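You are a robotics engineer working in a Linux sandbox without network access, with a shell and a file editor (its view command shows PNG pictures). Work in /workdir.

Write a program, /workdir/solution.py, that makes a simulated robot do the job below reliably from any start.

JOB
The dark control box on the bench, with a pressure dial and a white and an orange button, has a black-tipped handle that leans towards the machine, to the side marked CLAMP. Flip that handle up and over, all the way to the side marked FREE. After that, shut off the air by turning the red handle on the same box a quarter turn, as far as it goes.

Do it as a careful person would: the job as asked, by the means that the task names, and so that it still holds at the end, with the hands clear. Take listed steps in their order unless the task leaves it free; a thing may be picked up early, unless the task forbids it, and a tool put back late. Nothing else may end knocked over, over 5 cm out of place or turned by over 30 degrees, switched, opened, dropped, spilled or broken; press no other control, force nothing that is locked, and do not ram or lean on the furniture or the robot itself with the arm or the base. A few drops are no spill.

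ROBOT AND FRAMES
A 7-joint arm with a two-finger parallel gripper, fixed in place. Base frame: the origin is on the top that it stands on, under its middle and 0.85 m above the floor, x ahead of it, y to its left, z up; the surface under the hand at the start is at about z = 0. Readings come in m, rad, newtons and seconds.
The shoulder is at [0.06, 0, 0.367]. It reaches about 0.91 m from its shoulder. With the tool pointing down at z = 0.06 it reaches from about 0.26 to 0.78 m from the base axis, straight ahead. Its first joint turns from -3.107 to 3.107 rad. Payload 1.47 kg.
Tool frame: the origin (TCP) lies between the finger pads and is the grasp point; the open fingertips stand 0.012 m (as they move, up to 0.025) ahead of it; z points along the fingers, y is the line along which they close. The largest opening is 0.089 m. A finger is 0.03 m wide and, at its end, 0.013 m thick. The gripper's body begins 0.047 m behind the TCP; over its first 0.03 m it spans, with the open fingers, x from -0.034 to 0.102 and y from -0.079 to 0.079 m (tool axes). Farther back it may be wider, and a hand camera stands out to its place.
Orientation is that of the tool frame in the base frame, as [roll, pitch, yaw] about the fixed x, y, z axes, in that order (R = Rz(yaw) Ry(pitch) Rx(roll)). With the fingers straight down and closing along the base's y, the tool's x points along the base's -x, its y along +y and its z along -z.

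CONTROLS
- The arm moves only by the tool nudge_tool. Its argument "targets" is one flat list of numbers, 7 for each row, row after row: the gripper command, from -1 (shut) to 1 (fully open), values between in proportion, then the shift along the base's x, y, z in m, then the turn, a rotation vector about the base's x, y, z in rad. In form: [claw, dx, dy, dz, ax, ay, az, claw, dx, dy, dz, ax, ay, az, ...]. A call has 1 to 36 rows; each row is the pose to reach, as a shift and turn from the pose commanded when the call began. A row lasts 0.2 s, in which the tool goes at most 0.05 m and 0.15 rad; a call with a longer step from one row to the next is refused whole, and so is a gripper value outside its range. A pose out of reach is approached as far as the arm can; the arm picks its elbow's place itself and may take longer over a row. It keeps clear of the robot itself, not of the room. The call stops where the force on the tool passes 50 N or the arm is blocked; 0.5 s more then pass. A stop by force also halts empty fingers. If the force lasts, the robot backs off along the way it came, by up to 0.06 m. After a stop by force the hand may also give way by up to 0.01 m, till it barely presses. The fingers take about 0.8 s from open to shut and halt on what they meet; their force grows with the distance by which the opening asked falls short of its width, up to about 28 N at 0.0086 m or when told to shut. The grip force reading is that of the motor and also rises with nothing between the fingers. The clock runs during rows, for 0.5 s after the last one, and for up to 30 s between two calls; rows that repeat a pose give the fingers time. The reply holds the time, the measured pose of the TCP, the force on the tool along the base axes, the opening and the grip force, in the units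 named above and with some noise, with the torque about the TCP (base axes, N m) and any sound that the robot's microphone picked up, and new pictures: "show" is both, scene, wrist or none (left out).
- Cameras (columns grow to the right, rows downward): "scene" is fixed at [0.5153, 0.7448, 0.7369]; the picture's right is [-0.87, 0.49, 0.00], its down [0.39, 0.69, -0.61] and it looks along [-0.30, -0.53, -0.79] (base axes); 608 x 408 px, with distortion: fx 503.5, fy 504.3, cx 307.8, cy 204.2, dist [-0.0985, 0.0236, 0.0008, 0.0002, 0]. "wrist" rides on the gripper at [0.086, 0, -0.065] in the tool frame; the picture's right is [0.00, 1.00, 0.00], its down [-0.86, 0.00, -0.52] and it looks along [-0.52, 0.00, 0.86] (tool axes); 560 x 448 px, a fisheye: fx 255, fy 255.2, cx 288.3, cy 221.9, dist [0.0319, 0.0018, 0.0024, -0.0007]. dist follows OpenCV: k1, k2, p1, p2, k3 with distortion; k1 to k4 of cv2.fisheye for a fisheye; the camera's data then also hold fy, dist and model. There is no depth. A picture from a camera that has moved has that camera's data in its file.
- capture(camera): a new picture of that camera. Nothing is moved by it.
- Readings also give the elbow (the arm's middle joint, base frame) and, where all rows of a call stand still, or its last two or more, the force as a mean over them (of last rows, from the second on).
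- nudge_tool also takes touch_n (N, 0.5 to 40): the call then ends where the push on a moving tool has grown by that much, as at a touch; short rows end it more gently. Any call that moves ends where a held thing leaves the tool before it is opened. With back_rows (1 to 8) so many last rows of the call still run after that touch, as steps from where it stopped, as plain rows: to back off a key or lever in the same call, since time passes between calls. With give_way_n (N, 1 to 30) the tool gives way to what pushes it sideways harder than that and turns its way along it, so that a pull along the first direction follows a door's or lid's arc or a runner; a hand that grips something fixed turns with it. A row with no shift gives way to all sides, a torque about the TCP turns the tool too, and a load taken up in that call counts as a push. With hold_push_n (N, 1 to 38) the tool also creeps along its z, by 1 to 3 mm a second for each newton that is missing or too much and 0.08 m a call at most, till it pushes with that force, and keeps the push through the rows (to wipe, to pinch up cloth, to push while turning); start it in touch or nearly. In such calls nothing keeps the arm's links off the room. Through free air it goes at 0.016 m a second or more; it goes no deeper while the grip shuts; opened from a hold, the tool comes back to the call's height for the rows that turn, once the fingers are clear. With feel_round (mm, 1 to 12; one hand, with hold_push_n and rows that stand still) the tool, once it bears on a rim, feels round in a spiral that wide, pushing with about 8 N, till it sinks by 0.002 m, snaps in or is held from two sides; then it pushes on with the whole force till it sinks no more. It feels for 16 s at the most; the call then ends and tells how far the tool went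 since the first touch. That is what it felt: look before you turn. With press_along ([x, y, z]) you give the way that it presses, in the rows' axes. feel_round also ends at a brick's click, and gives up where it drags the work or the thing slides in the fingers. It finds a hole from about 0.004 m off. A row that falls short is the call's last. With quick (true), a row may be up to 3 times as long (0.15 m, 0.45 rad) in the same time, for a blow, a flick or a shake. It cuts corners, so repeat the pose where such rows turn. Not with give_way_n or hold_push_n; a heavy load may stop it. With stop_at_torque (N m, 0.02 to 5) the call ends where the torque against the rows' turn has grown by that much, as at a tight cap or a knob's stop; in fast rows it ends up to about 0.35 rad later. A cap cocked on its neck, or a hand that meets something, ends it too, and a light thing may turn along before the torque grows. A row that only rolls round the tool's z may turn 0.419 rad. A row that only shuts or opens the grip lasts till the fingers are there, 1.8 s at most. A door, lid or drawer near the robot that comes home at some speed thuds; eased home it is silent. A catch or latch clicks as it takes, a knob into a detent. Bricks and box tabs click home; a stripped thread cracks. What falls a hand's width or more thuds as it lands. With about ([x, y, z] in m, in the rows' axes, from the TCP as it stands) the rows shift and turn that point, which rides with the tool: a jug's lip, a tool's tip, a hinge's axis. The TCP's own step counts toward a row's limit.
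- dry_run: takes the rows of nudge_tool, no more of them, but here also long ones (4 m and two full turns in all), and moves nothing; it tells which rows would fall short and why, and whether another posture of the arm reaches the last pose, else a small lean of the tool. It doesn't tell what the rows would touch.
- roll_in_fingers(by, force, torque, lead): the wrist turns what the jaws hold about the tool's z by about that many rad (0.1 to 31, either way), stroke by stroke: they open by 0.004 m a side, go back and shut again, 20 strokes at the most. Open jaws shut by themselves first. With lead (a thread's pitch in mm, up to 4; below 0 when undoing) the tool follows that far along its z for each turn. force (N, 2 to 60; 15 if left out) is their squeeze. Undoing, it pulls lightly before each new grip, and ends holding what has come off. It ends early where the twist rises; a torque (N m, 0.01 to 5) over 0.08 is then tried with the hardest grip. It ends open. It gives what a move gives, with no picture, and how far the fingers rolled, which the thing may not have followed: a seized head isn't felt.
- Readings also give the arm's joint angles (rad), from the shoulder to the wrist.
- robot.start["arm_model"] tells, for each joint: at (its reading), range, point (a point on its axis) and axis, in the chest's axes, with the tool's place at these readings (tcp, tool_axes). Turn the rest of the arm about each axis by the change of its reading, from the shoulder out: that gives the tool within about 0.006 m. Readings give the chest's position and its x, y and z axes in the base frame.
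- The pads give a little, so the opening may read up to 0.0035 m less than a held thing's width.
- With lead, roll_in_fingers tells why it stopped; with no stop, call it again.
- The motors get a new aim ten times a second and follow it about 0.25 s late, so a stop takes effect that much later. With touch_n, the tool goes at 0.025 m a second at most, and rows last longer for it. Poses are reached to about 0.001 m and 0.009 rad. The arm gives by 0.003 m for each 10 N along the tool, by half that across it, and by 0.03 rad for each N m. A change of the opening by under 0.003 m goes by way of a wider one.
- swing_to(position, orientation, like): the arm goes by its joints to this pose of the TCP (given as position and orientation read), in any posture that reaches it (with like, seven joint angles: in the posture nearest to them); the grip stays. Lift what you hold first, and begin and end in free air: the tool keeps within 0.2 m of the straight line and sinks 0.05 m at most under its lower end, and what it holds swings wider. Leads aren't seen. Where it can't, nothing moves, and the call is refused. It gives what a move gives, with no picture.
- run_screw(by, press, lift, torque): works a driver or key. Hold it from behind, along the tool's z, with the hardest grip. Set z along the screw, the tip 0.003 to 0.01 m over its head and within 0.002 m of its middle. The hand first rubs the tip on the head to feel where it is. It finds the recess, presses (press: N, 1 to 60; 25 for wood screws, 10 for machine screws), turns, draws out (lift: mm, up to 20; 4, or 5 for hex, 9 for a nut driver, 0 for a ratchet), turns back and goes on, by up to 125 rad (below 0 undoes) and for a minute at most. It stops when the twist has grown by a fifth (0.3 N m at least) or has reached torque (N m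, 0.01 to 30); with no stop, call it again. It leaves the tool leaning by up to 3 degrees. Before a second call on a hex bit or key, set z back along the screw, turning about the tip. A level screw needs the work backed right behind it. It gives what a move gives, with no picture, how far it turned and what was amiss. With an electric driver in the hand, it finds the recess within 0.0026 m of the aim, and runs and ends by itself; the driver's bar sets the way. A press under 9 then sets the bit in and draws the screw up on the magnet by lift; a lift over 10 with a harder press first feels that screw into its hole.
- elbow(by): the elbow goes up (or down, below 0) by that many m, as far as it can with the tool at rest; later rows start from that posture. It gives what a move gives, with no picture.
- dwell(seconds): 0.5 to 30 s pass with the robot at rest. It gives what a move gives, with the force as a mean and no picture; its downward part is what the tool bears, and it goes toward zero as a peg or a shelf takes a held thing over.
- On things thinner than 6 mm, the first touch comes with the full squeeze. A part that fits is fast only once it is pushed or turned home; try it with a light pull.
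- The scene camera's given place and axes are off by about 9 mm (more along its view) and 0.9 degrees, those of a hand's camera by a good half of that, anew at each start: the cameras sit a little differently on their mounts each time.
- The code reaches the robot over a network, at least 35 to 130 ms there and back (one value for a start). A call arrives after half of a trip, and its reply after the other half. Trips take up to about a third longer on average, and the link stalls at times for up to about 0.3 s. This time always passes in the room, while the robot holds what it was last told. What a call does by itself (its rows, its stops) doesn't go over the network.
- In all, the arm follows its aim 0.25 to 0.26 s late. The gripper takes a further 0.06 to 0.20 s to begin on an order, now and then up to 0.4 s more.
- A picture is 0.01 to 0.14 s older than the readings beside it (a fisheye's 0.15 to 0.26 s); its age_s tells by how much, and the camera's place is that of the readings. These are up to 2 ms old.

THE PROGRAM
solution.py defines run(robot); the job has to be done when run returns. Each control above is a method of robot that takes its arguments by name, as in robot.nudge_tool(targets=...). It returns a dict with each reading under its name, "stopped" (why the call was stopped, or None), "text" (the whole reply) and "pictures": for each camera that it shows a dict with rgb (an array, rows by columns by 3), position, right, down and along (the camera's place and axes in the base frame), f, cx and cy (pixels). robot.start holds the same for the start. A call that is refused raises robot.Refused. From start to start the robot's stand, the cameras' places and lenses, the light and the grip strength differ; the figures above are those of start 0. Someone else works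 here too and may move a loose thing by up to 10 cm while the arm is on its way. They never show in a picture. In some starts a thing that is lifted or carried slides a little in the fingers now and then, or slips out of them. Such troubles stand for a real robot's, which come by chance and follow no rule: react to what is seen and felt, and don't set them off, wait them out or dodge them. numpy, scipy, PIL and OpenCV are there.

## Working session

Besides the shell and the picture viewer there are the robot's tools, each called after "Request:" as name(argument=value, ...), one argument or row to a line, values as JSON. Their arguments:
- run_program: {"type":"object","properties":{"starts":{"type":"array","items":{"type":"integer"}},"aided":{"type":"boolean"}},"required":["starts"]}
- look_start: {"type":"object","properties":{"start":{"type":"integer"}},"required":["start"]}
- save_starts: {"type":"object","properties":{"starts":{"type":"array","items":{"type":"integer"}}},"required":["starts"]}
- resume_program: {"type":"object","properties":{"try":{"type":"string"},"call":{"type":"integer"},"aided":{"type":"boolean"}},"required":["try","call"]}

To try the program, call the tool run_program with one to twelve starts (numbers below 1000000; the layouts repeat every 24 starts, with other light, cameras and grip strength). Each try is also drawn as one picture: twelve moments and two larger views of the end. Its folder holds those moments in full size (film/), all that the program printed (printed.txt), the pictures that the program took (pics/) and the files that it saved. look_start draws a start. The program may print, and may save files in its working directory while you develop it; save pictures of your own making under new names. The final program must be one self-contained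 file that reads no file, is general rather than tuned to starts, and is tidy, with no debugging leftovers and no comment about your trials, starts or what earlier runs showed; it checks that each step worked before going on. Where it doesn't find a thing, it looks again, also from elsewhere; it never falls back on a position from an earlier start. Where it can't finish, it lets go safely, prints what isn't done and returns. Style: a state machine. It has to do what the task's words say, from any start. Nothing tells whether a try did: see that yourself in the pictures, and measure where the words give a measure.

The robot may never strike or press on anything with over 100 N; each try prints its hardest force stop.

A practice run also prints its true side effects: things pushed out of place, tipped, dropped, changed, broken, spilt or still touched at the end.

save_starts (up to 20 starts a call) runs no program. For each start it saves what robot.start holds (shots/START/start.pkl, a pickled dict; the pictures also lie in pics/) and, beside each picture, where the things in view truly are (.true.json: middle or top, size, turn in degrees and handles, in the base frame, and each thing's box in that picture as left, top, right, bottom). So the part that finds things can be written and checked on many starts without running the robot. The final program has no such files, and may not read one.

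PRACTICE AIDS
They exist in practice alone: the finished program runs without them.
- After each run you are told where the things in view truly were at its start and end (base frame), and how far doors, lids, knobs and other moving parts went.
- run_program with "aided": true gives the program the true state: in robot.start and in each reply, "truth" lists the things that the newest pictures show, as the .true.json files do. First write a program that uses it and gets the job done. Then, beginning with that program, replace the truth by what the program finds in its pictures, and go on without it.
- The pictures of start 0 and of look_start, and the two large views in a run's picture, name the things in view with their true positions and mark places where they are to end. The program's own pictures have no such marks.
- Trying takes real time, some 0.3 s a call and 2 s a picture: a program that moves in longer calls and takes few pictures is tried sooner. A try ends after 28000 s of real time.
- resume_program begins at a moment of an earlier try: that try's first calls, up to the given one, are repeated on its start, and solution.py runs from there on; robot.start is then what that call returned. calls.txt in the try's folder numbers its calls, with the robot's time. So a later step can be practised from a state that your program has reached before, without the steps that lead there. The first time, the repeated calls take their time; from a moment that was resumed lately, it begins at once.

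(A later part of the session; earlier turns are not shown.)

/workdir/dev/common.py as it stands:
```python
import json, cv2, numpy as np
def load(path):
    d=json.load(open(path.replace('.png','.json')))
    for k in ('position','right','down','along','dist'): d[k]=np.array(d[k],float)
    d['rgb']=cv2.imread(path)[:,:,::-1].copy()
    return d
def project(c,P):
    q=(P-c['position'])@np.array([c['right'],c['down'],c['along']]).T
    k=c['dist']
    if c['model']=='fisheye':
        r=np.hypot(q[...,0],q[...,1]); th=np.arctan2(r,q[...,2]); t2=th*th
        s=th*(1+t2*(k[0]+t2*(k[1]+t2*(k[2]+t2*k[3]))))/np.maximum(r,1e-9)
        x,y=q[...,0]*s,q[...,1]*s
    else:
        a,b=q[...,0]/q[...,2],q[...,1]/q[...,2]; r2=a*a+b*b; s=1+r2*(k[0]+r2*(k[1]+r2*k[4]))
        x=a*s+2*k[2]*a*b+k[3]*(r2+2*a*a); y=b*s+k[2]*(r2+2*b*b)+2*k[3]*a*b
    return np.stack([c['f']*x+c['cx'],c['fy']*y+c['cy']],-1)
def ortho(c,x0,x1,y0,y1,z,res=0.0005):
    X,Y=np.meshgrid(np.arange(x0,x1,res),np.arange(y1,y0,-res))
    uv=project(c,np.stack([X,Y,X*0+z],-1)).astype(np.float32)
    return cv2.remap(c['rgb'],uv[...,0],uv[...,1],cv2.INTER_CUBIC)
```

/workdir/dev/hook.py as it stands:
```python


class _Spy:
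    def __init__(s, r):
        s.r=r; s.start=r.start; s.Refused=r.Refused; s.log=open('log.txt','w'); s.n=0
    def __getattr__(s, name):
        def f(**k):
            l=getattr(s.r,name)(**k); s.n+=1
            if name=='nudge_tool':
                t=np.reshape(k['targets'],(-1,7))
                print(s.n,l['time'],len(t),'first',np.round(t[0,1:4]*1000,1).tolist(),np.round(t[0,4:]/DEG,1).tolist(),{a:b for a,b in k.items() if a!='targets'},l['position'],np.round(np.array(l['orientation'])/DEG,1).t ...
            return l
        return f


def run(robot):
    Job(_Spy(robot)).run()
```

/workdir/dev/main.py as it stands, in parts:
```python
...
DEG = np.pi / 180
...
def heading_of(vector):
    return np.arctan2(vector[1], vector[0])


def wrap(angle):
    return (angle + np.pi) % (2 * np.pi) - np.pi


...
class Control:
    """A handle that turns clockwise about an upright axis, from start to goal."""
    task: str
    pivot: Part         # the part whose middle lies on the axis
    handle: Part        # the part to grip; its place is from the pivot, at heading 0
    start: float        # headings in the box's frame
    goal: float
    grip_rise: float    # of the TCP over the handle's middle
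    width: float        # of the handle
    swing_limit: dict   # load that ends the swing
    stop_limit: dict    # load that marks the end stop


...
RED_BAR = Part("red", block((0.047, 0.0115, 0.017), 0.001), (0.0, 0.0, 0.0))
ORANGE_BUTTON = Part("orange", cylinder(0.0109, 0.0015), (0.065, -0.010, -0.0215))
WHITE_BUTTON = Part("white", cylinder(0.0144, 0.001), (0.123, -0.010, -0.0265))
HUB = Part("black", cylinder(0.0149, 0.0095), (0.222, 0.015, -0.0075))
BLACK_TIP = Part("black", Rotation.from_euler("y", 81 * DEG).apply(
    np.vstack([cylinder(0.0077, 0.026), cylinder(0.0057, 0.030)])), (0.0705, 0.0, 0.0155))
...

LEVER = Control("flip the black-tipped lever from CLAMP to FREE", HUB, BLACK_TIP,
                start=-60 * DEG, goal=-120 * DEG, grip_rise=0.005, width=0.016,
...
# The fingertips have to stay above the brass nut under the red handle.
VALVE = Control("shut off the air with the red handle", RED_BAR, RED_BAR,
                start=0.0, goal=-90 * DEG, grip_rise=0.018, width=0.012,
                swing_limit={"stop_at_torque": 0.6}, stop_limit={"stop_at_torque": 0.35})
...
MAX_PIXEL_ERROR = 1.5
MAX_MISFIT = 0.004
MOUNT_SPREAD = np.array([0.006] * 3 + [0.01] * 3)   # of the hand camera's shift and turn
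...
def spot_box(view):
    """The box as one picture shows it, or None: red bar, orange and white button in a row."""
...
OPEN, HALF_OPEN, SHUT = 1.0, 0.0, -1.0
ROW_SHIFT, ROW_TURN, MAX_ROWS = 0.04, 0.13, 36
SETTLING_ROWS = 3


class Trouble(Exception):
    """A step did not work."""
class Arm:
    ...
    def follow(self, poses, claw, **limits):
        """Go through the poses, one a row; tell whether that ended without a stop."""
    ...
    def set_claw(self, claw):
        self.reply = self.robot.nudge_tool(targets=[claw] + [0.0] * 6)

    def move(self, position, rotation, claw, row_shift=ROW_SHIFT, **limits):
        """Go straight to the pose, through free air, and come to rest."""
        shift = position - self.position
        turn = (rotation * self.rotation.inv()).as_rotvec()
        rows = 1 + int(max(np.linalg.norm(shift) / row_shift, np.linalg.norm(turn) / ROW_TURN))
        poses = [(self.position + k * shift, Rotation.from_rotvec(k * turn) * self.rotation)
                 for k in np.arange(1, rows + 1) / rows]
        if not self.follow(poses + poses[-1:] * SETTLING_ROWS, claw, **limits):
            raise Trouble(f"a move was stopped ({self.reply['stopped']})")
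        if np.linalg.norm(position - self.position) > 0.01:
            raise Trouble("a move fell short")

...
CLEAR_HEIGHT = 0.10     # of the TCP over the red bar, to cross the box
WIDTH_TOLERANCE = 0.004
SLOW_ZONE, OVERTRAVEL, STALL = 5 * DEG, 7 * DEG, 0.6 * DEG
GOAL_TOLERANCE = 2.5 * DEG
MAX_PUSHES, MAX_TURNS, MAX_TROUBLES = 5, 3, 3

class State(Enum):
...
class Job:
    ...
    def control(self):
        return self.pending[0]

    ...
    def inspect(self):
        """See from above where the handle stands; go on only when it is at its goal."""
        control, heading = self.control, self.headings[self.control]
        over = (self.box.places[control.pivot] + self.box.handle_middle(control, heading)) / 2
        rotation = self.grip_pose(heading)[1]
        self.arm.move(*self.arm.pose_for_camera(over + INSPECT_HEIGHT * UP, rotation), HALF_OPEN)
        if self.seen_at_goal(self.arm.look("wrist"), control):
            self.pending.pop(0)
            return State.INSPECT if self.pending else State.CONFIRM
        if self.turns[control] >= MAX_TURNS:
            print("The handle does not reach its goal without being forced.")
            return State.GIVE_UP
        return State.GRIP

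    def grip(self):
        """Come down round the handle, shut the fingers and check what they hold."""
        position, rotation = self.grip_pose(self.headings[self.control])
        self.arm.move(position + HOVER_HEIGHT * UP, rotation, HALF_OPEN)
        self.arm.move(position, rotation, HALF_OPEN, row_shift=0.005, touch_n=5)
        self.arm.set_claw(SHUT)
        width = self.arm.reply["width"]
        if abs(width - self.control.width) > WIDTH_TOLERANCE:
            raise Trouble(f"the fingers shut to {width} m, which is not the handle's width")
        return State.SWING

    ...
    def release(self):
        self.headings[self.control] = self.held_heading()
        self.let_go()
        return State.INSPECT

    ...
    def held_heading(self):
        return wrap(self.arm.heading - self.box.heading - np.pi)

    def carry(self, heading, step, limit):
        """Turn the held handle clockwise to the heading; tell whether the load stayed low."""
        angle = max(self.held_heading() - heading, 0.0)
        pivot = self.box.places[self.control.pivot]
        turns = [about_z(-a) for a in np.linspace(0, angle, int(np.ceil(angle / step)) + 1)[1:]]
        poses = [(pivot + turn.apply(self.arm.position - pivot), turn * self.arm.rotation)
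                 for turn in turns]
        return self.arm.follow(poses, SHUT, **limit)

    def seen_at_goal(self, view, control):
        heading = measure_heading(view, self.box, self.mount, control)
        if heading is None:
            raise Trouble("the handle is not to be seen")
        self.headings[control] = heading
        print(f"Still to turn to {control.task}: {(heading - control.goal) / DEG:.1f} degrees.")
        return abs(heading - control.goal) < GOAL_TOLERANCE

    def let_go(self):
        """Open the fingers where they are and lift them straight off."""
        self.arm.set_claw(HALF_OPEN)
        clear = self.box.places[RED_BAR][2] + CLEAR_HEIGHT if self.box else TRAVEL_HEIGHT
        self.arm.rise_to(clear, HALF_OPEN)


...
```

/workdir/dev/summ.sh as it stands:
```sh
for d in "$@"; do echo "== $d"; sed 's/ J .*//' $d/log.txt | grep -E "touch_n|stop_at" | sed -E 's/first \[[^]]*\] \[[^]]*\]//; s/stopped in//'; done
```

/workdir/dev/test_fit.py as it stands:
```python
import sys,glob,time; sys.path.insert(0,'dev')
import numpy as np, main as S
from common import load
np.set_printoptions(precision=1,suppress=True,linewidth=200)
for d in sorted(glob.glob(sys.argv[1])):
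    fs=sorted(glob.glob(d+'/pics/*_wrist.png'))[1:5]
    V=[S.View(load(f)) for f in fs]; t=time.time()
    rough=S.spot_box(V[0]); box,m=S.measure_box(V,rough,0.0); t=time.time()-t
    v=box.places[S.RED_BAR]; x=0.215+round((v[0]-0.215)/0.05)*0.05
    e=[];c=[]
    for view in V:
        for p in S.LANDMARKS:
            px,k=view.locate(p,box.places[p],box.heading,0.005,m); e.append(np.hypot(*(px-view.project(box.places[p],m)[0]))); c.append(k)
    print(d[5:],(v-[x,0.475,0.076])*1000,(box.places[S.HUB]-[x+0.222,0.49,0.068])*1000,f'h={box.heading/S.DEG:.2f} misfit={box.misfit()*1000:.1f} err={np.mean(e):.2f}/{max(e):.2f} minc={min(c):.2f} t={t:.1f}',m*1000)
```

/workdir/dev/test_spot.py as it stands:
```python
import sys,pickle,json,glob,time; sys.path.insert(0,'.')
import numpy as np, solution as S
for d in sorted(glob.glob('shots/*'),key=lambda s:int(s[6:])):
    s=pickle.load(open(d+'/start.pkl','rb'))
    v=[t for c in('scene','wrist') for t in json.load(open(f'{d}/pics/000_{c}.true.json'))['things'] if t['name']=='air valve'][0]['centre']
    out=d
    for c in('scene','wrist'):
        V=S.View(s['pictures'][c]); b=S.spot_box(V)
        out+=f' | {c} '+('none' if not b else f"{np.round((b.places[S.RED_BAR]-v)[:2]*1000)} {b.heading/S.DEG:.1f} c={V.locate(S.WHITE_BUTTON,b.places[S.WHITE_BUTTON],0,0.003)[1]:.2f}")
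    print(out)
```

```bash
cd /workdir && python3 - <<'E'
p='dev/main.py'; s=open(p).read()
def rep(a,b):
    global s
    assert s.count(a)==1,(a,s.count(a)); s=s.replace(a,b)
rep("(0.065, -0.010, -0.0215))","(0.065, -0.010, -0.022))")
rep("(0.123, -0.010, -0.0265))","(0.123, -0.010, -0.0285))")
rep("(0.222, 0.015, -0.0075))","(0.222, 0.015, -0.008))")
rep("MAX_MISFIT = 0.004","MAX_MISFIT = 0.007")
rep('''    task: str
''','''    name: str
    task: str
''')
rep('''LEVER = Control("flip the black-tipped lever from CLAMP to FREE", HUB, BLACK_TIP,''',
    '''LEVER = Control("black-tipped lever", "flip the lever from CLAMP to FREE", HUB, BLACK_TIP,''')
rep('''VALVE = Control("shut off the air with the red handle", RED_BAR, RED_BAR,''',
    '''VALVE = Control("red handle", "shut off the air", RED_BAR, RED_BAR,''')
rep('''        self.arm.move(position, rotation, HALF_OPEN, row_shift=0.005, touch_n=5)
        self.arm.set_claw(SHUT)
''','''        for _ in range(MAX_APPROACHES):
            self.arm.move(position, rotation, HALF_OPEN, row_shift=0.005, touch_n=5)
            if np.linalg.norm(position - self.arm.position) < GRIP_ACCURACY:
                break
        self.arm.set_claw(SHUT)
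''')
rep("WIDTH_TOLERANCE = 0.004\n","GRIP_ACCURACY, WIDTH_TOLERANCE = 0.0012, 0.004\n")
rep("MAX_PUSHES, MAX_TURNS, MAX_TROUBLES = 5, 3, 3","MAX_APPROACHES, MAX_PUSHES, MAX_TURNS, MAX_TROUBLES = 4, 5, 3, 3")
rep('''        return wrap(self.arm.heading - self.box.heading - np.pi)
''','''        """The held handle's heading, told by the hand's place or, on the axis, by its turn."""
        if self.control.handle is self.control.pivot:
            heading = self.arm.heading - np.pi
        else:
            heading = heading_of(self.arm.position - self.box.places[self.control.pivot])
        return wrap(heading - self.box.heading)
''')
rep('''            raise Trouble("the handle is not to be seen")''','''            raise Trouble(f"the {control.name} is not to be seen")''')
rep('''        print(f"Still to turn to {control.task}: {(heading - control.goal) / DEG:.1f} degrees.")''',
    '''        print(f"The {control.name} is {(heading - control.goal) / DEG:.1f} degrees from its goal.")''')
rep('''            print("The handle does not reach its goal without being forced.")''',
    '''            print(f"The {control.name} does not reach its goal without being forced.")''')
rep('''        if np.linalg.norm(position - self.position) > 0.01:''','''        if np.linalg.norm(position - self.position) > MAX_SHORTFALL:''')
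rep("SETTLING_ROWS = 3\n","SETTLING_ROWS = 3\nMAX_SHORTFALL = 0.015\n")
open(p,'w').write(s)
E
cat dev/main.py dev/hook.py > solution.py; python3 dev/test_fit.py 'runs/00[5-7]*'; python3 dev/test_spot.py | tail -45
```

```text
005_start18 [-1.3  0.3 -1.3] [ 1.2  0.8 -2.4] h=0.08 misfit=2.7 err=0.14/0.32 minc=0.24 t=1.2 [ 6.6  0.2  1.5  2.6  7.5 -5. ]
005_start33 [-0.7  0.6 -1.3] [ 0.9  0.7 -1.6] h=0.00 misfit=1.7 err=0.13/0.22 minc=0.31 t=1.4 [ 0.3 -0.9 -3.1  6.4  2.3 -2. ]
005_start6 [-0.  -0.3 -0.8] [ 0.5  0.6 -0.9] h=0.22 misfit=0.6 err=0.12/0.22 minc=0.26 t=1.3 [  6.3   1.9  -1.    7.1 -11.4  -2.8]
006_start6 [-0.2 -0.3 -1.1] [ 0.2  0.6 -0.7] h=0.22 misfit=0.9 err=0.14/0.22 minc=0.25 t=1.4 [  6.9   1.7  -0.8   6.  -13.5  -3.8]
007_start11 [-1.7 -0.1 -1.1] [ 1.5  0.3 -1.4] h=0.03 misfit=3.2 err=0.20/0.71 minc=0.27 t=1.4 [-3.6 -4.3  8.   3.5 -6.9  3.4]
007_start16 [ 0.6  0.1 -0.1] [ 0.4 -0.2 -0.3] h=-0.07 misfit=0.9 err=0.20/0.36 minc=0.26 t=1.2 [ -1.3  -1.1   1.7 -14.9   0.5   1.3]
007_start25 [-0.   0.2 -0.2] [-0.3  0.5 -0.5] h=0.10 misfit=0.8 err=0.11/0.41 minc=0.26 t=1.6 [ 2.2  3.3  5.9  8.2  5.  -0.3]
007_start6 [-0.7 -0.2 -1.6] [ 0.8  0.8 -1.7] h=0.22 misfit=1.7 err=0.16/0.61 minc=0.25 t=1.4 [  7.    1.8  -1.2   6.8 -14.1  -3.9]
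shots/0 | scene [-5. -7.] -0.3 c=0.38 | wrist [-4.  2.] -0.0 c=0.41
shots/1 | scene [  8. -12.] 0.8 c=0.37 | wrist [-8.  3.] 0.1 c=0.39
shots/2 | scene [-3.  3.] -0.9 c=0.36 | wrist [ 4. -5.] 0.1 c=0.36
shots/3 | scene [-10.  15.] 0.7 c=0.34 | wrist [-3.  0.] -0.5 c=0.32
shots/4 | scene [10. 12.] 0.6 c=0.36 | wrist [3. 7.] 0.8 c=0.35
shots/5 | scene [1. 1.] 0.4 c=0.38 | wrist [13. -2.] 3.0 c=0.34
shots/6 | scene [ 2. -4.] 0.8 c=0.33 | wrist none
shots/7 | scene [6. 5.] 0.6 c=0.34 | wrist [14. -2.] -0.2 c=0.34
shots/8 | scene [9. 3.] -0.3 c=0.41 | wrist none
shots/9 | scene [13. 11.] -0.3 c=0.35 | wrist [-5. -1.] -0.4 c=0.36
shots/10 | scene [5. 3.] 0.7 c=0.32 | wrist [-4.  3.] 0.9 c=0.34
shots/11 | scene [-12. -11.] -0.7 c=0.34 | wrist none
shots/12 | scene [ -4. -13.] 0.5 c=0.35 | wrist [-3. -1.] 0.1 c=0.37
shots/13 | scene [7. 3.] 0.1 c=0.34 | wrist [-5. -9.] 1.0 c=0.35
shots/14 | scene [ 5. -8.] -0.1 c=0.35 | wrist [2. 2.] -0.3 c=0.39
shots/15 | scene [-9. -4.] -0.5 c=0.37 | wrist [-0.  6.] 0.2 c=0.32
shots/16 | scene [ 16. -32.] -0.3 c=0.37 | wrist [-5.  0.] 0.2 c=0.37
shots/17 | scene [  6. -11.] -0.2 c=0.39 | wrist none
shots/18 | scene [-20.   4.] 0.0 c=0.37 | wrist none
shots/19 | scene [-30. -13.] 0.1 c=0.33 | wrist [-1.  1.] 0.3 c=0.37
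shots/20 | scene [-2.  9.] 1.4 c=0.37 | wrist [ 1. -9.] -0.1 c=0.37
shots/21 | scene [  7. -18.] -0.1 c=0.33 | wrist [2. 1.] 0.6 c=0.37
shots/22 | scene [ -4. -13.] -0.2 c=0.33 | wrist [-3.  2.] -0.1 c=0.37
shots/23 | scene [ 9. -4.] 0.7 c=0.36 | wrist none
shots/24 | scene [-8.  9.] 0.8 c=0.39 | wrist none
shots/25 | scene [-22.   9.] -0.1 c=0.39 | wrist [-4. -2.] 1.5 c=0.37
shots/26 | scene [15.  0.] -1.2 c=0.33 | wrist [-11.   4.] 0.2 c=0.31
shots/27 | scene [-3. -5.] 0.5 c=0.35 | wrist [-5. -7.] -0.2 c=0.33
shots/28 | scene [-5. -7.] -0.5 c=0.34 | wrist none
shots/29 | scene [10.  8.] 0.1 c=0.38 | wrist [-3. -7.] 0.3 c=0.37
shots/30 | scene [30. 13.] 1.0 c=0.43 | wrist none
shots/31 | scene [19. -8.] 0.1 c=0.37 | wrist none
shots/32 | scene [4. 6.] 0.8 c=0.39 | wrist none
shots/33 | scene none | wrist [ 4. -1.] 0.1 c=0.40
shots/34 | scene [ 3. -5.] -0.9 c=0.37 | wrist [-6. -6.] -0.7 c=0.31
shots/35 | scene [-3. -5.] 0.8 c=0.39 | wrist [-15.  -8.] -0.2 c=0.35
shots/36 | scene [-2. -8.] -0.1 c=0.35 | wrist none
shots/37 | scene [12. -3.] 0.1 c=0.36 | wrist [-7.  1.] -0.5 c=0.36
shots/38 | scene [-2. -7.] 0.9 c=0.36 | wrist [-4. -5.] -0.0 c=0.38
shots/39 | scene [ 1. -1.] 0.6 c=0.39 | wrist [-4.  4.] 2.4 c=0.34
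```

Request:
run_program(
  starts=[11,18,41],
)

```text
start 11: the program ran to its end; ended at 72 s after 38 calls; force stops 0; side effects: none; picture: runs/008_start11/film.png
truly, at the start (base frame, m): clamp lever middle [0.502, 0.463, 0.075], turned to 60.0 degrees (shut 0.0, open 60.0); air valve middle [0.265, 0.475, 0.075], turned to 90.0 degrees (shut 0.0, open 90.0); gauge lift lever middle [0.108, 0.395, 0.192], turned to -0.0 degrees (shut 0.0, open 55.0); gauge plunger middle [0.06, 0.42, 0.104], slid to -0.0 (shut 0.0, open 0.025); height comparator middle [0.06, 0.445, 0.125], turned -90.0 degrees; tool holder middle [-0.175, 0.475, 0.125], turned 0.0 degrees; gauge block middle [0.01, 0.295, 0.02], turned 0.0 degrees; gauge block middle [0.065, 0.295, 0.015], turned 0.0 degrees; rubber stamp middle [-0.15, 0.34, 0.039], turned 0.0 degrees; sponge middle [-0.08, 0.225, 0.016]; rejected bracket middle [0.165, 0.355, 0.018], turned -82.0 degrees; tool holder middle [-0.26, 0.475, 0.13], turned 0.0 degrees; drilled bracket middle [0.156, 0.238, 0.022], turned -2.0 degrees; chip brush middle [-0.012, 0.155, 0.008], turned 0.0 degrees; drilled bracket middle [0.156, 0.16, 0.022], turned 3.0 degrees; finished parts tray middle [0.22, 0.2, 0.012], turned -90.0 degrees
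truly, at the end (base frame, m): clamp lever middle [0.472, 0.463, 0.075], turned to -0.0 degrees (shut 0.0, open 60.0); air valve middle [0.265, 0.475, 0.075], turned to 0.0 degrees (shut 0.0, open 90.0); pressure gauge needle middle [0.352, 0.509, 0.085], turned to -119.4 degrees (shut -121.0, open 121.0); level button middle [0.388, 0.465, 0.053], slid to -0.0 (shut 0.0, open 0.004); load tilt button middle [0.33, 0.465, 0.053], slid to -0.0 (shut 0.0, open 0.004); undrilled bracket middle [0.388, 0.24, 0.022], turned -4.0 degrees; gauge lift lever middle [0.108, 0.395, 0.192], turned to -0.0 degrees (shut 0.0, open 55.0); undrilled bracket middle [0.45, 0.238, 0.022], turned 1.0 degrees; undrilled bracket middle [0.512, 0.239, 0.022], turned -3.0 degrees; rejected bracket middle [0.165, 0.355, 0.018], turned -82.0 degrees; blank parts tray middle [0.45, 0.2, 0.012], turned -90.0 degrees; undrilled bracket middle [0.388, 0.159, 0.022], turned 3.0 degrees; undrilled bracket middle [0.45, 0.16, 0.022], turned -1.0 degrees; finished parts tray middle [0.22, 0.2, 0.012], turned -90.0 degrees; gauge plunger middle [0.06, 0.42, 0.104], slid to -0.0 (shut 0.0, open 0.025); first gripper left jaw middle [0.625, 0.316, 0.013], slid to 0.0 (shut 0.0, open 0.005)
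truly, parts that move: clamp lever turns from 0 (shut) to 60 (open) degrees: 60 at the start, -0 to 60 on the way, -0 at the end; air valve turns from 0 (shut) to 90 (open) degrees: 90 at the start, -0 to 90 on the way, 0 at the end; gauge lift lever turns from 0 (shut) to 55 (open) degrees: -0 at the start, -0 to -0 on the way, -0 at the end; gauge plunger slides from 0 (shut) to 25 (open) mm: -0 at the start, -0 to -0 on the way, -0 at the end; level button slides from 0 (shut) to 4 (open) mm: -0 at the start, -0 to -0 on the way, -0 at the end; load tilt button slides from 0 (shut) to 4 (open) mm: -0 at the start, -0 to -0 on the way, -0 at the end; first gripper left jaw slides from 0 (shut) to 5 (open) mm: 0 at the start, 0 to 0 on the way, 0 at the end; first gripper right jaw slides from 0 (shut) to 5 (open) mm: 0 at the start, 0 to 0 on the way, 0 at the end
Box measured: red handle at [0.2636 0.475  0.0751], lever's hub at [0.4884 0.4901 0.0669].
The black-tipped lever is 58.8 degrees from its goal.
The black-tipped lever is -1.0 degrees from its goal.
The red handle is 90.2 degrees from its goal.
The red handle is -0.8 degrees from its goal.
The black-tipped lever is -0.5 degrees from its goal.
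The red handle is 0.2 degrees from its goal.
Done: the lever is at FREE and the air is shut off.

start 18: the program ran to its end; ended at 71 s after 37 calls; force stops 0; side effects: none; picture: runs/008_start18/film.png
truly, at the start (base frame, m): clamp lever middle [0.552, 0.463, 0.075], turned to 60.0 degrees (shut 0.0, open 60.0); air valve middle [0.315, 0.475, 0.075], turned to 90.0 degrees (shut 0.0, open 90.0); undrilled bracket middle [0.438, 0.159, 0.022], turned 3.0 degrees; undrilled bracket middle [0.5, 0.16, 0.022], turned -1.0 degrees; undrilled bracket middle [0.562, 0.158, 0.022], turned 4.0 degrees; blank parts tray middle [0.5, 0.2, 0.012], turned -90.0 degrees; second gripper left jaw middle [0.675, 0.124, 0.013], slid to 0.0 (shut 0.0, open 0.005); undrilled bracket middle [0.5, 0.238, 0.022], turned 1.0 degrees; undrilled bracket middle [0.438, 0.24, 0.022], turned -4.0 degrees; undrilled bracket middle [0.562, 0.239, 0.022], turned -3.0 degrees; second gripper right jaw middle [0.705, 0.124, 0.013], slid to 0.0 (shut 0.0, open 0.005); finished parts tray middle [0.27, 0.2, 0.012], turned -90.0 degrees; drilled bracket middle [0.206, 0.16, 0.022], turned 3.0 degrees; double gripper middle [0.676, 0.22, 0.023], turned -90.0 degrees; undrilled bracket middle [0.785, 0.14, 0.018], turned -72.0 degrees; drilled bracket middle [0.206, 0.238, 0.022], turned -2.0 degrees
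truly, at the end (base frame, m): clamp lever middle [0.522, 0.463, 0.075], turned to -0.0 degrees (shut 0.0, open 60.0); air valve middle [0.315, 0.475, 0.075], turned to 0.0 degrees (shut 0.0, open 90.0); pressure gauge needle middle [0.402, 0.509, 0.085], turned to -119.4 degrees (shut -121.0, open 121.0); level button middle [0.438, 0.465, 0.053], slid to -0.0 (shut 0.0, open 0.004); load tilt button middle [0.38, 0.465, 0.053], slid to -0.0 (shut 0.0, open 0.004); undrilled bracket middle [0.438, 0.24, 0.022], turned -4.0 degrees; gauge lift lever middle [0.158, 0.395, 0.192], turned to -0.0 degrees (shut 0.0, open 55.0); undrilled bracket middle [0.5, 0.238, 0.022], turned 1.0 degrees; undrilled bracket middle [0.562, 0.239, 0.022], turned -3.0 degrees; rejected bracket middle [0.215, 0.355, 0.018], turned -82.0 degrees; blank parts tray middle [0.5, 0.2, 0.012], turned -90.0 degrees; undrilled bracket middle [0.438, 0.159, 0.022], turned 3.0 degrees; undrilled bracket middle [0.5, 0.16, 0.022], turned -1.0 degrees; finished parts tray middle [0.27, 0.2, 0.012], turned -90.0 degrees; gauge plunger middle [0.11, 0.42, 0.104], slid to -0.0 (shut 0.0, open 0.025); first gripper left jaw middle [0.675, 0.316, 0.013], slid to 0.0 (shut 0.0, open 0.005)
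truly, parts that move: clamp lever turns from 0 (shut) to 60 (open) degrees: 60 at the start, -0 to 60 on the way, -0 at the end; air valve turns from 0 (shut) to 90 (open) degrees: 90 at the start, -0 to 90 on the way, 0 at the end; second gripper left jaw slides from 0 (shut) to 5 (open) mm: 0 at the start, 0 to 0 on the way, 0 at the end; second gripper right jaw slides from 0 (shut) to 5 (open) mm: 0 at the start, 0 to 0 on the way, 0 at the end; level button slides from 0 (shut) to 4 (open) mm: -0 at the start, -0 to -0 on the way, -0 at the end; load tilt button slides from 0 (shut) to 4 (open) mm: -0 at the start, -0 to -0 on the way, -0 at the end; gauge lift lever turns from 0 (shut) to 55 (open) degrees: -0 at the start, -0 to -0 on the way, -0 at the end; first gripper left jaw slides from 0 (shut) to 5 (open) mm: 0 at the start, 0 to 0 on the way, 0 at the end
Box measured: red handle at [0.3142 0.475  0.0755], lever's hub at [0.5368 0.4905 0.0671].
The black-tipped lever is 60.0 degrees from its goal.
The black-tipped lever is 0.3 degrees from its goal.
The red handle is 89.5 degrees from its goal.
The red handle is -0.3 degrees from its goal.
The black-tipped lever is -0.2 degrees from its goal.
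The red handle is -0.0 degrees from its goal.
Done: the lever is at FREE and the air is shut off.

start 41: the program ran to its end; ended at 69 s after 37 calls; force stops 0; side effects: none; picture: runs/008_start41/film.png
truly, at the start (base frame, m): clamp lever middle [0.502, 0.463, 0.075], turned to 60.0 degrees (shut 0.0, open 60.0); air valve middle [0.265, 0.475, 0.075], turned to 90.0 degrees (shut 0.0, open 90.0); undrilled bracket middle [0.512, 0.158, 0.022], turned 4.0 degrees; undrilled bracket middle [0.45, 0.16, 0.022], turned -1.0 degrees; undrilled bracket middle [0.388, 0.159, 0.022], turned 3.0 degrees; blank parts tray middle [0.45, 0.2, 0.012], turned -90.0 degrees; undrilled bracket middle [0.512, 0.239, 0.022], turned -3.0 degrees; undrilled bracket middle [0.45, 0.238, 0.022], turned 1.0 degrees; second gripper left jaw middle [0.625, 0.124, 0.013], slid to 0.0 (shut 0.0, open 0.005); undrilled bracket middle [0.388, 0.24, 0.022], turned -4.0 degrees; double gripper middle [0.626, 0.22, 0.023], turned -90.0 degrees; second gripper right jaw middle [0.655, 0.124, 0.013], slid to 0.0 (shut 0.0, open 0.005); first gripper left jaw middle [0.625, 0.316, 0.013], slid to 0.0 (shut 0.0, open 0.005); undrilled bracket middle [0.735, 0.14, 0.018], turned -72.0 degrees; first gripper right jaw middle [0.655, 0.316, 0.013], slid to 0.0 (shut 0.0, open 0.005); finished parts tray middle [0.22, 0.2, 0.012], turned -90.0 degrees
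truly, at the end (base frame, m): clamp lever middle [0.472, 0.463, 0.075], turned to -0.0 degrees (shut 0.0, open 60.0); air valve middle [0.265, 0.475, 0.075], turned to 0.0 degrees (shut 0.0, open 90.0); pressure gauge needle middle [0.352, 0.509, 0.085], turned to -119.4 degrees (shut -121.0, open 121.0); level button middle [0.388, 0.465, 0.053], slid to -0.0 (shut 0.0, open 0.004); load tilt button middle [0.33, 0.465, 0.053], slid to -0.0 (shut 0.0, open 0.004); undrilled bracket middle [0.388, 0.24, 0.022], turned -4.0 degrees; gauge lift lever middle [0.108, 0.395, 0.192], turned to -0.0 degrees (shut 0.0, open 55.0); undrilled bracket middle [0.45, 0.238, 0.022], turned 1.0 degrees; undrilled bracket middle [0.512, 0.239, 0.022], turned -3.0 degrees; rejected bracket middle [0.165, 0.355, 0.018], turned -82.0 degrees; blank parts tray middle [0.45, 0.2, 0.012], turned -90.0 degrees; undrilled bracket middle [0.388, 0.159, 0.022], turned 3.0 degrees; undrilled bracket middle [0.45, 0.16, 0.022], turned -1.0 degrees; finished parts tray middle [0.22, 0.2, 0.012], turned -90.0 degrees; gauge plunger middle [0.06, 0.42, 0.104], slid to -0.0 (shut 0.0, open 0.025); first gripper left jaw middle [0.625, 0.316, 0.013], slid to 0.0 (shut 0.0, open 0.005)
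truly, parts that move: clamp lever turns from 0 (shut) to 60 (open) degrees: 60 at the start, -0 to 60 on the way, -0 at the end; air valve turns from 0 (shut) to 90 (open) degrees: 90 at the start, 0 to 90 on the way, 0 at the end; second gripper left jaw slides from 0 (shut) to 5 (open) mm: 0 at the start, 0 to 0 on the way, 0 at the end; second gripper right jaw slides from 0 (shut) to 5 (open) mm: 0 at the start, 0 to 0 on the way, 0 at the end; first gripper left jaw slides from 0 (shut) to 5 (open) mm: 0 at the start, 0 to 0 on the way, 0 at the end; first gripper right jaw slides from 0 (shut) to 5 (open) mm: 0 at the start, 0 to 0 on the way, 0 at the end; pressure gauge needle turns from -121 (shut) to 121 (open) degrees: 24 at the start, -119.4 to 24 on the way, -119.4 at the end; level button slides from 0 (shut) to 4 (open) mm: -0 at the start, -0 to -0 on the way, -0 at the end
Box measured: red handle at [0.265  0.4758 0.0751], lever's hub at [0.488  0.4896 0.0671].
The black-tipped lever is 60.3 degrees from its goal.
The black-tipped lever is -0.5 degrees from its goal.
The red handle is 90.2 degrees from its goal.
The red handle is -0.3 degrees from its goal.
The black-tipped lever is -0.5 degrees from its goal.
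The red handle is 0.2 degrees from its goal.
Done: the lever is at FREE and the air is shut off.
```

```bash
cd /workdir && bash dev/summ.sh runs/008_start11 runs/008_start18 runs/008_start41
```

```text
== runs/008_start11
14 26.9 12  {'touch_n': 5} [0.5209, 0.4283, 0.0859] [-179.8, 0.1, 118.7] F [-0.8, 0.2, -0.9] [0.2, 0.05, 0.08] T [0.02, 0.01, -0.01] 0.044  
15 28.2 4  {'touch_n': 5} [0.5219, 0.4292, 0.0871] [179.5, -0.2, 118.7] F [0.9, -0.6, -0.8] [-0.13, -0.08, 0.11] T [0.03, -0.01, 0.01] 0.044  
17 33.3 16  {'touch_n': 15} [0.4583, 0.4265, 0.0874] [179.9, -0.2, 65.3] F [-2.7, -2.7, 1.7] None T [0.14, -0.12, 0.09] 0.0156  
18 37.0 15  {'touch_n': 6} [0.4526, 0.4303, 0.0872] [179.8, -0.2, 56.4] F [-0.3, -0.2, -0.2] None T [-0.48, 0.12, 0.73] 0.0172  row 15: the force on  click
19 38.9 8  {'touch_n': 6} [0.4533, 0.4311, 0.087] [179.8, -0.3, 53.5] F [2.0, -1.1, 0.0] None T [0.42, 0.1, 0.78] 0.0189  row 6: the force on t 
27 53.3 12  {'touch_n': 5} [0.2617, 0.4738, 0.0929] [-179.9, 0.0, -179.6] F [-0.2, -0.2, 0.7] [0.1, 0.18, 0.15] T [-0.01, 0.0, -0.02] 0.044  
28 54.6 4  {'touch_n': 5} [0.264, 0.4741, 0.0929] [-179.9, 0.0, -179.6] F [0.5, 0.5, -0.1] [0.33, 0.51, 0.27] T [-0.02, 0.03, 0.01] 0.044  
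30 61.5 25  {'stop_at_torque': 0.6} [0.2649, 0.4756, 0.0929] [179.5, -0.4, 95.1] F [1.7, 3.8, -0.5] None T [0.03, 0.01, 0.15] 0.0121  
31 64.0 16  {'stop_at_torque': 0.35} [0.265, 0.4756, 0.0929] [179.6, -0.4, 89.9] F [-0.4, 1.2, 1.0] None T [-0.42, 0.02, -0.04] 0.0121  row 10: the torque gr 
32 65.0 9  {'stop_at_torque': 0.35} [0.265, 0.4756, 0.0929] [179.6, -0.4, 89.9] F [-1.0, -1.3, -0.8] None T [0.29, -0.04, 0.2] 0.0121  row 3: the torque gre 
== runs/008_start18
14 27.9 11  {'touch_n': 5} [0.5723, 0.4291, 0.0899] [179.9, -0.1, 120.1] F [-0.6, -0.8, 0.3] [0.11, -0.26, -0.02] T [0.04, -0.02, 0.03] 0.0442  
15 29.2 4  {'touch_n': 5} [0.5721, 0.4302, 0.087] [-179.9, 0.4, 120.1] F [-0.5, -0.1, -0.2] [0.03, 0.04, -0.24] T [-0.03, -0.05, 0.02] 0.0442  
17 34.3 16  {'touch_n': 15} [0.5082, 0.4268, 0.087] [179.9, 0.2, 65.4] F [-1.7, -1.6, 1.0] None T [0.05, -0.18, -0.04] 0.0156  
18 37.2 16  {'touch_n': 6} [0.5023, 0.43, 0.087] [180.0, 0.4, 59.5] F [0.7, -1.6, -0.3] None T [0.1, 0.04, 0.7] 0.0156  row 11: the force on  click
19 38.5 9  {'touch_n': 6} [0.5026, 0.4304, 0.0871] [-179.8, 0.3, 58.6] F [1.5, -0.6, 0.2] None T [-0.21, 0.11, 0.5] 0.0166  row 4: the force on t 
27 53.3 12  {'touch_n': 5} [0.3144, 0.4761, 0.0935] [179.8, -0.1, 179.7] F [0.1, 0.2, 0.5] [-0.09, -0.02, -0.23] T [-0.04, 0.0, -0.01] 0.0449  
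29 60.2 25  {'stop_at_torque': 0.6} [0.3151, 0.4754, 0.0935] [180.0, -0.2, 95.6] F [2.8, 1.1, 0.5] None T [0.0, 0.01, 0.12] 0.0123  
30 62.7 16  {'stop_at_torque': 0.35} [0.3152, 0.4754, 0.0935] [180.0, -0.2, 89.9] F [1.4, -0.2, -0.1] None T [-0.04, 0.02, 0.09] 0.0123  row 10: the torque gr 
31 63.7 9  {'stop_at_torque': 0.35} [0.3152, 0.4754, 0.0935] [180.0, -0.2, 89.9] F [0.3, 0.0, 0.5] None T [-0.03, 0.02, 0.08] 0.0123  row 3: the torque gre 
== runs/008_start41
14 26.1 12  {'touch_n': 5} [0.5246, 0.4292, 0.0876] [179.9, -0.1, 120.1] F [0.4, -0.1, -0.1] [0.19, 0.08, 0.45] T [0.02, 0.01, 0.05] 0.0438  
15 27.5 4  {'touch_n': 5} [0.5228, 0.4283, 0.0874] [179.9, -0.1, 119.6] F [-0.6, 0.9, 0.4] [-0.15, -0.23, -0.09] T [0.0, 0.02, -0.06] 0.0438  
17 32.6 16  {'touch_n': 15} [0.4575, 0.4252, 0.0875] [179.8, -0.2, 65.3] F [-3.7, -5.8, 1.4] None T [0.0, 0.0, 0.08] 0.0156  
18 35.7 15  {'touch_n': 6} [0.4519, 0.4288, 0.0872] [-179.9, 0.1, 58.0] F [0.1, -1.9, -0.2] None T [-0.07, 0.08, 0.5] 0.0166  row 13: the force on  click
19 37.7 9  {'touch_n': 6} [0.4522, 0.4295, 0.0873] [-179.8, 0.0, 55.1] F [1.5, -2.5, 0.6] None T [-0.17, 0.14, 0.59] 0.0179  row 7: the force on t 
27 52.1 11  {'touch_n': 5} [0.2655, 0.4766, 0.0938] [179.8, 0.0, 179.9] F [0.5, -0.4, 0.2] [0.02, 0.08, 0.13] T [0.01, 0.04, -0.03] 0.0442  
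29 58.8 25  {'stop_at_torque': 0.6} [0.2652, 0.4748, 0.0935] [-179.9, 0.1, 94.7] F [1.8, -6.3, 2.1] None T [0.03, 0.05, 0.13] 0.012  
30 61.2 16  {'stop_at_torque': 0.35} [0.2651, 0.4748, 0.0934] [-180.0, 0.1, 90.0] F [0.2, -0.8, 0.9] None T [0.07, 0.04, 0.03] 0.012  row 9: the torque gre 
31 62.2 10  {'stop_at_torque': 0.35} [0.2651, 0.4749, 0.0934] [179.9, 0.1, 90.0] F [0.3, 0.1, -0.1] None T [-0.01, 0.01, 0.0] 0.012  row 3: the torque gre 
```

View /workdir/runs/008_start41/film.png

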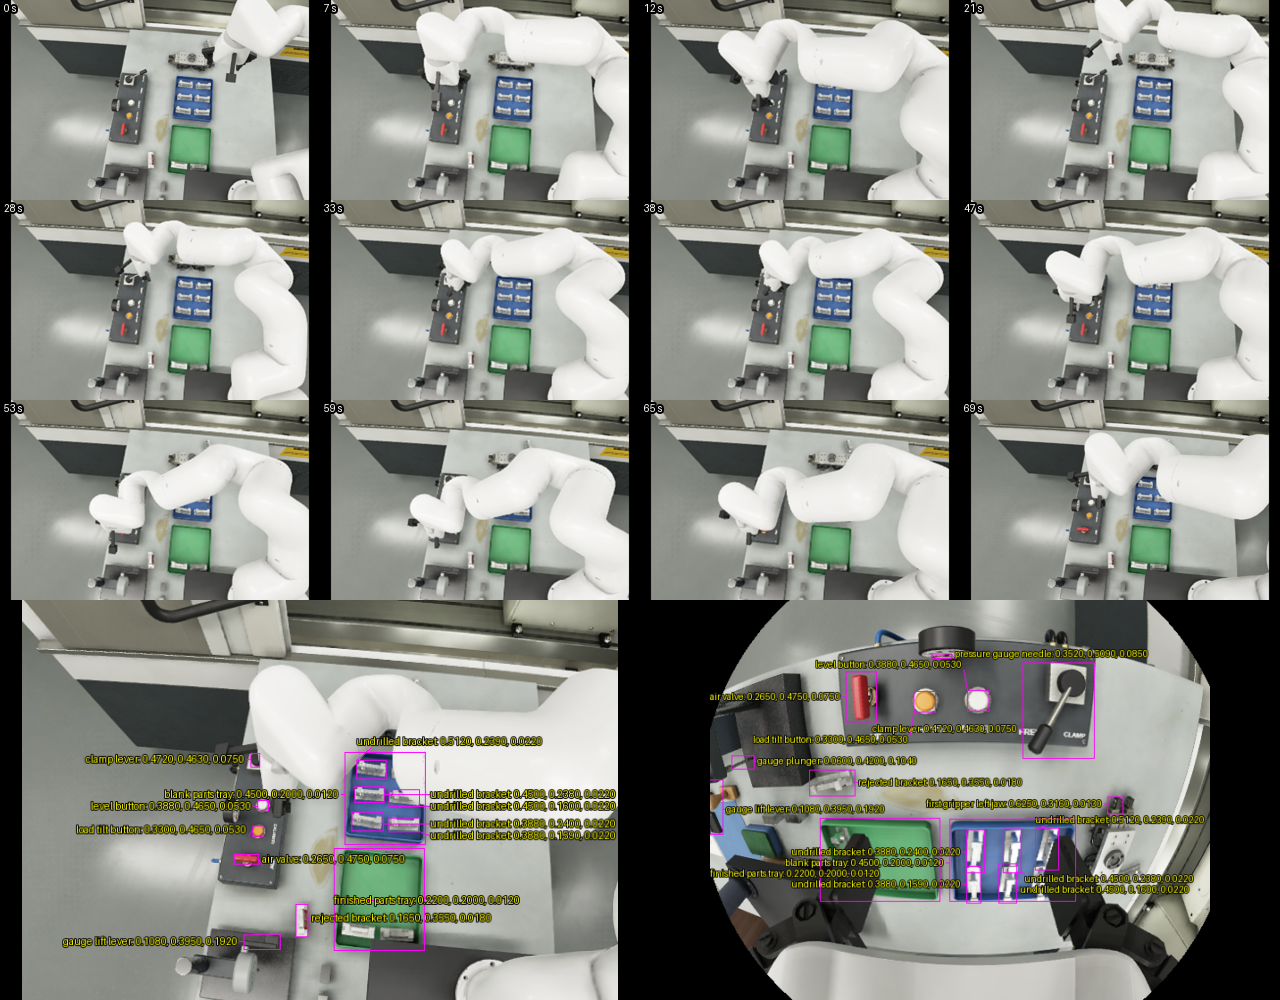

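```bash
cd /workdir && python3 - <<'E'
p='dev/main.py'; s=open(p).read()
def rep(a,b):
    global s
    assert s.count(a)==1,(a,s.count(a)); s=s.replace(a,b)
rep('''        return self.arm.follow(poses, SHUT, **limit)
''','''        unhindered = self.arm.follow(poses, SHUT, **limit)
        self.headings[self.control] = self.held_heading()
        return unhindered
''')
rep('''        self.headings[self.control] = self.held_heading()
        self.let_go()
''','''        self.let_go()
''')
open(p,'w').write(s)
import pickle
for n in (0,11,18,33):
    print(n,pickle.load(open(f'shots/{n}/start.pkl','rb'))['position'])
E
cat > dev/faults.py <<'E'


class _Faulty(Job):
    def __init__(s, robot, case):
        super().__init__(robot); s.case=case; s.seen=Counter()
    def find(s):
        s.seen['find']+=1
        r=super().find()
        print('find', s.seen['find'], [spot_box(v) is not None for v in s.views], s.arm.position)
        if s.case=='blind' and s.lookouts:
            s.box=None; return State.SEARCH
        return r
    def grip(s):
        s.seen['grip']+=1
        r=super().grip()
        if s.case=='giveup' or (s.case=='recover' and s.seen['grip']==1): raise Trouble('injected at the grip')
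        return r
    def swing(s):
        s.seen[s.control]+=1
        if s.case=='recover' and s.seen[s.control]==1:
            s.carry((s.control.start+s.control.goal)/2, 3.5*DEG, s.control.swing_limit)
            if s.control is VALVE: raise Trouble('injected half way')
            return State.RELEASE
        return super().swing()


def run(robot):
    x=robot.start['position'][0]
    case='recover' if abs(x-0.2254)<1e-3 else 'blind' if abs(x+0.001)<1e-3 else 'giveup'
    print('case',case)
    _Faulty(_Spy(robot),case).run()
E
cat dev/main.py dev/hook.py dev/faults.py > solution.py; python3 -c "import solution"
```

```text
0 [0.2254, 0.4166, 0.3119]
11 [-0.001, 0.377, 0.2586]
18 [0.462, -0.0276, 0.2669]
33 [0.3126, 0.3898, 0.2958]
```

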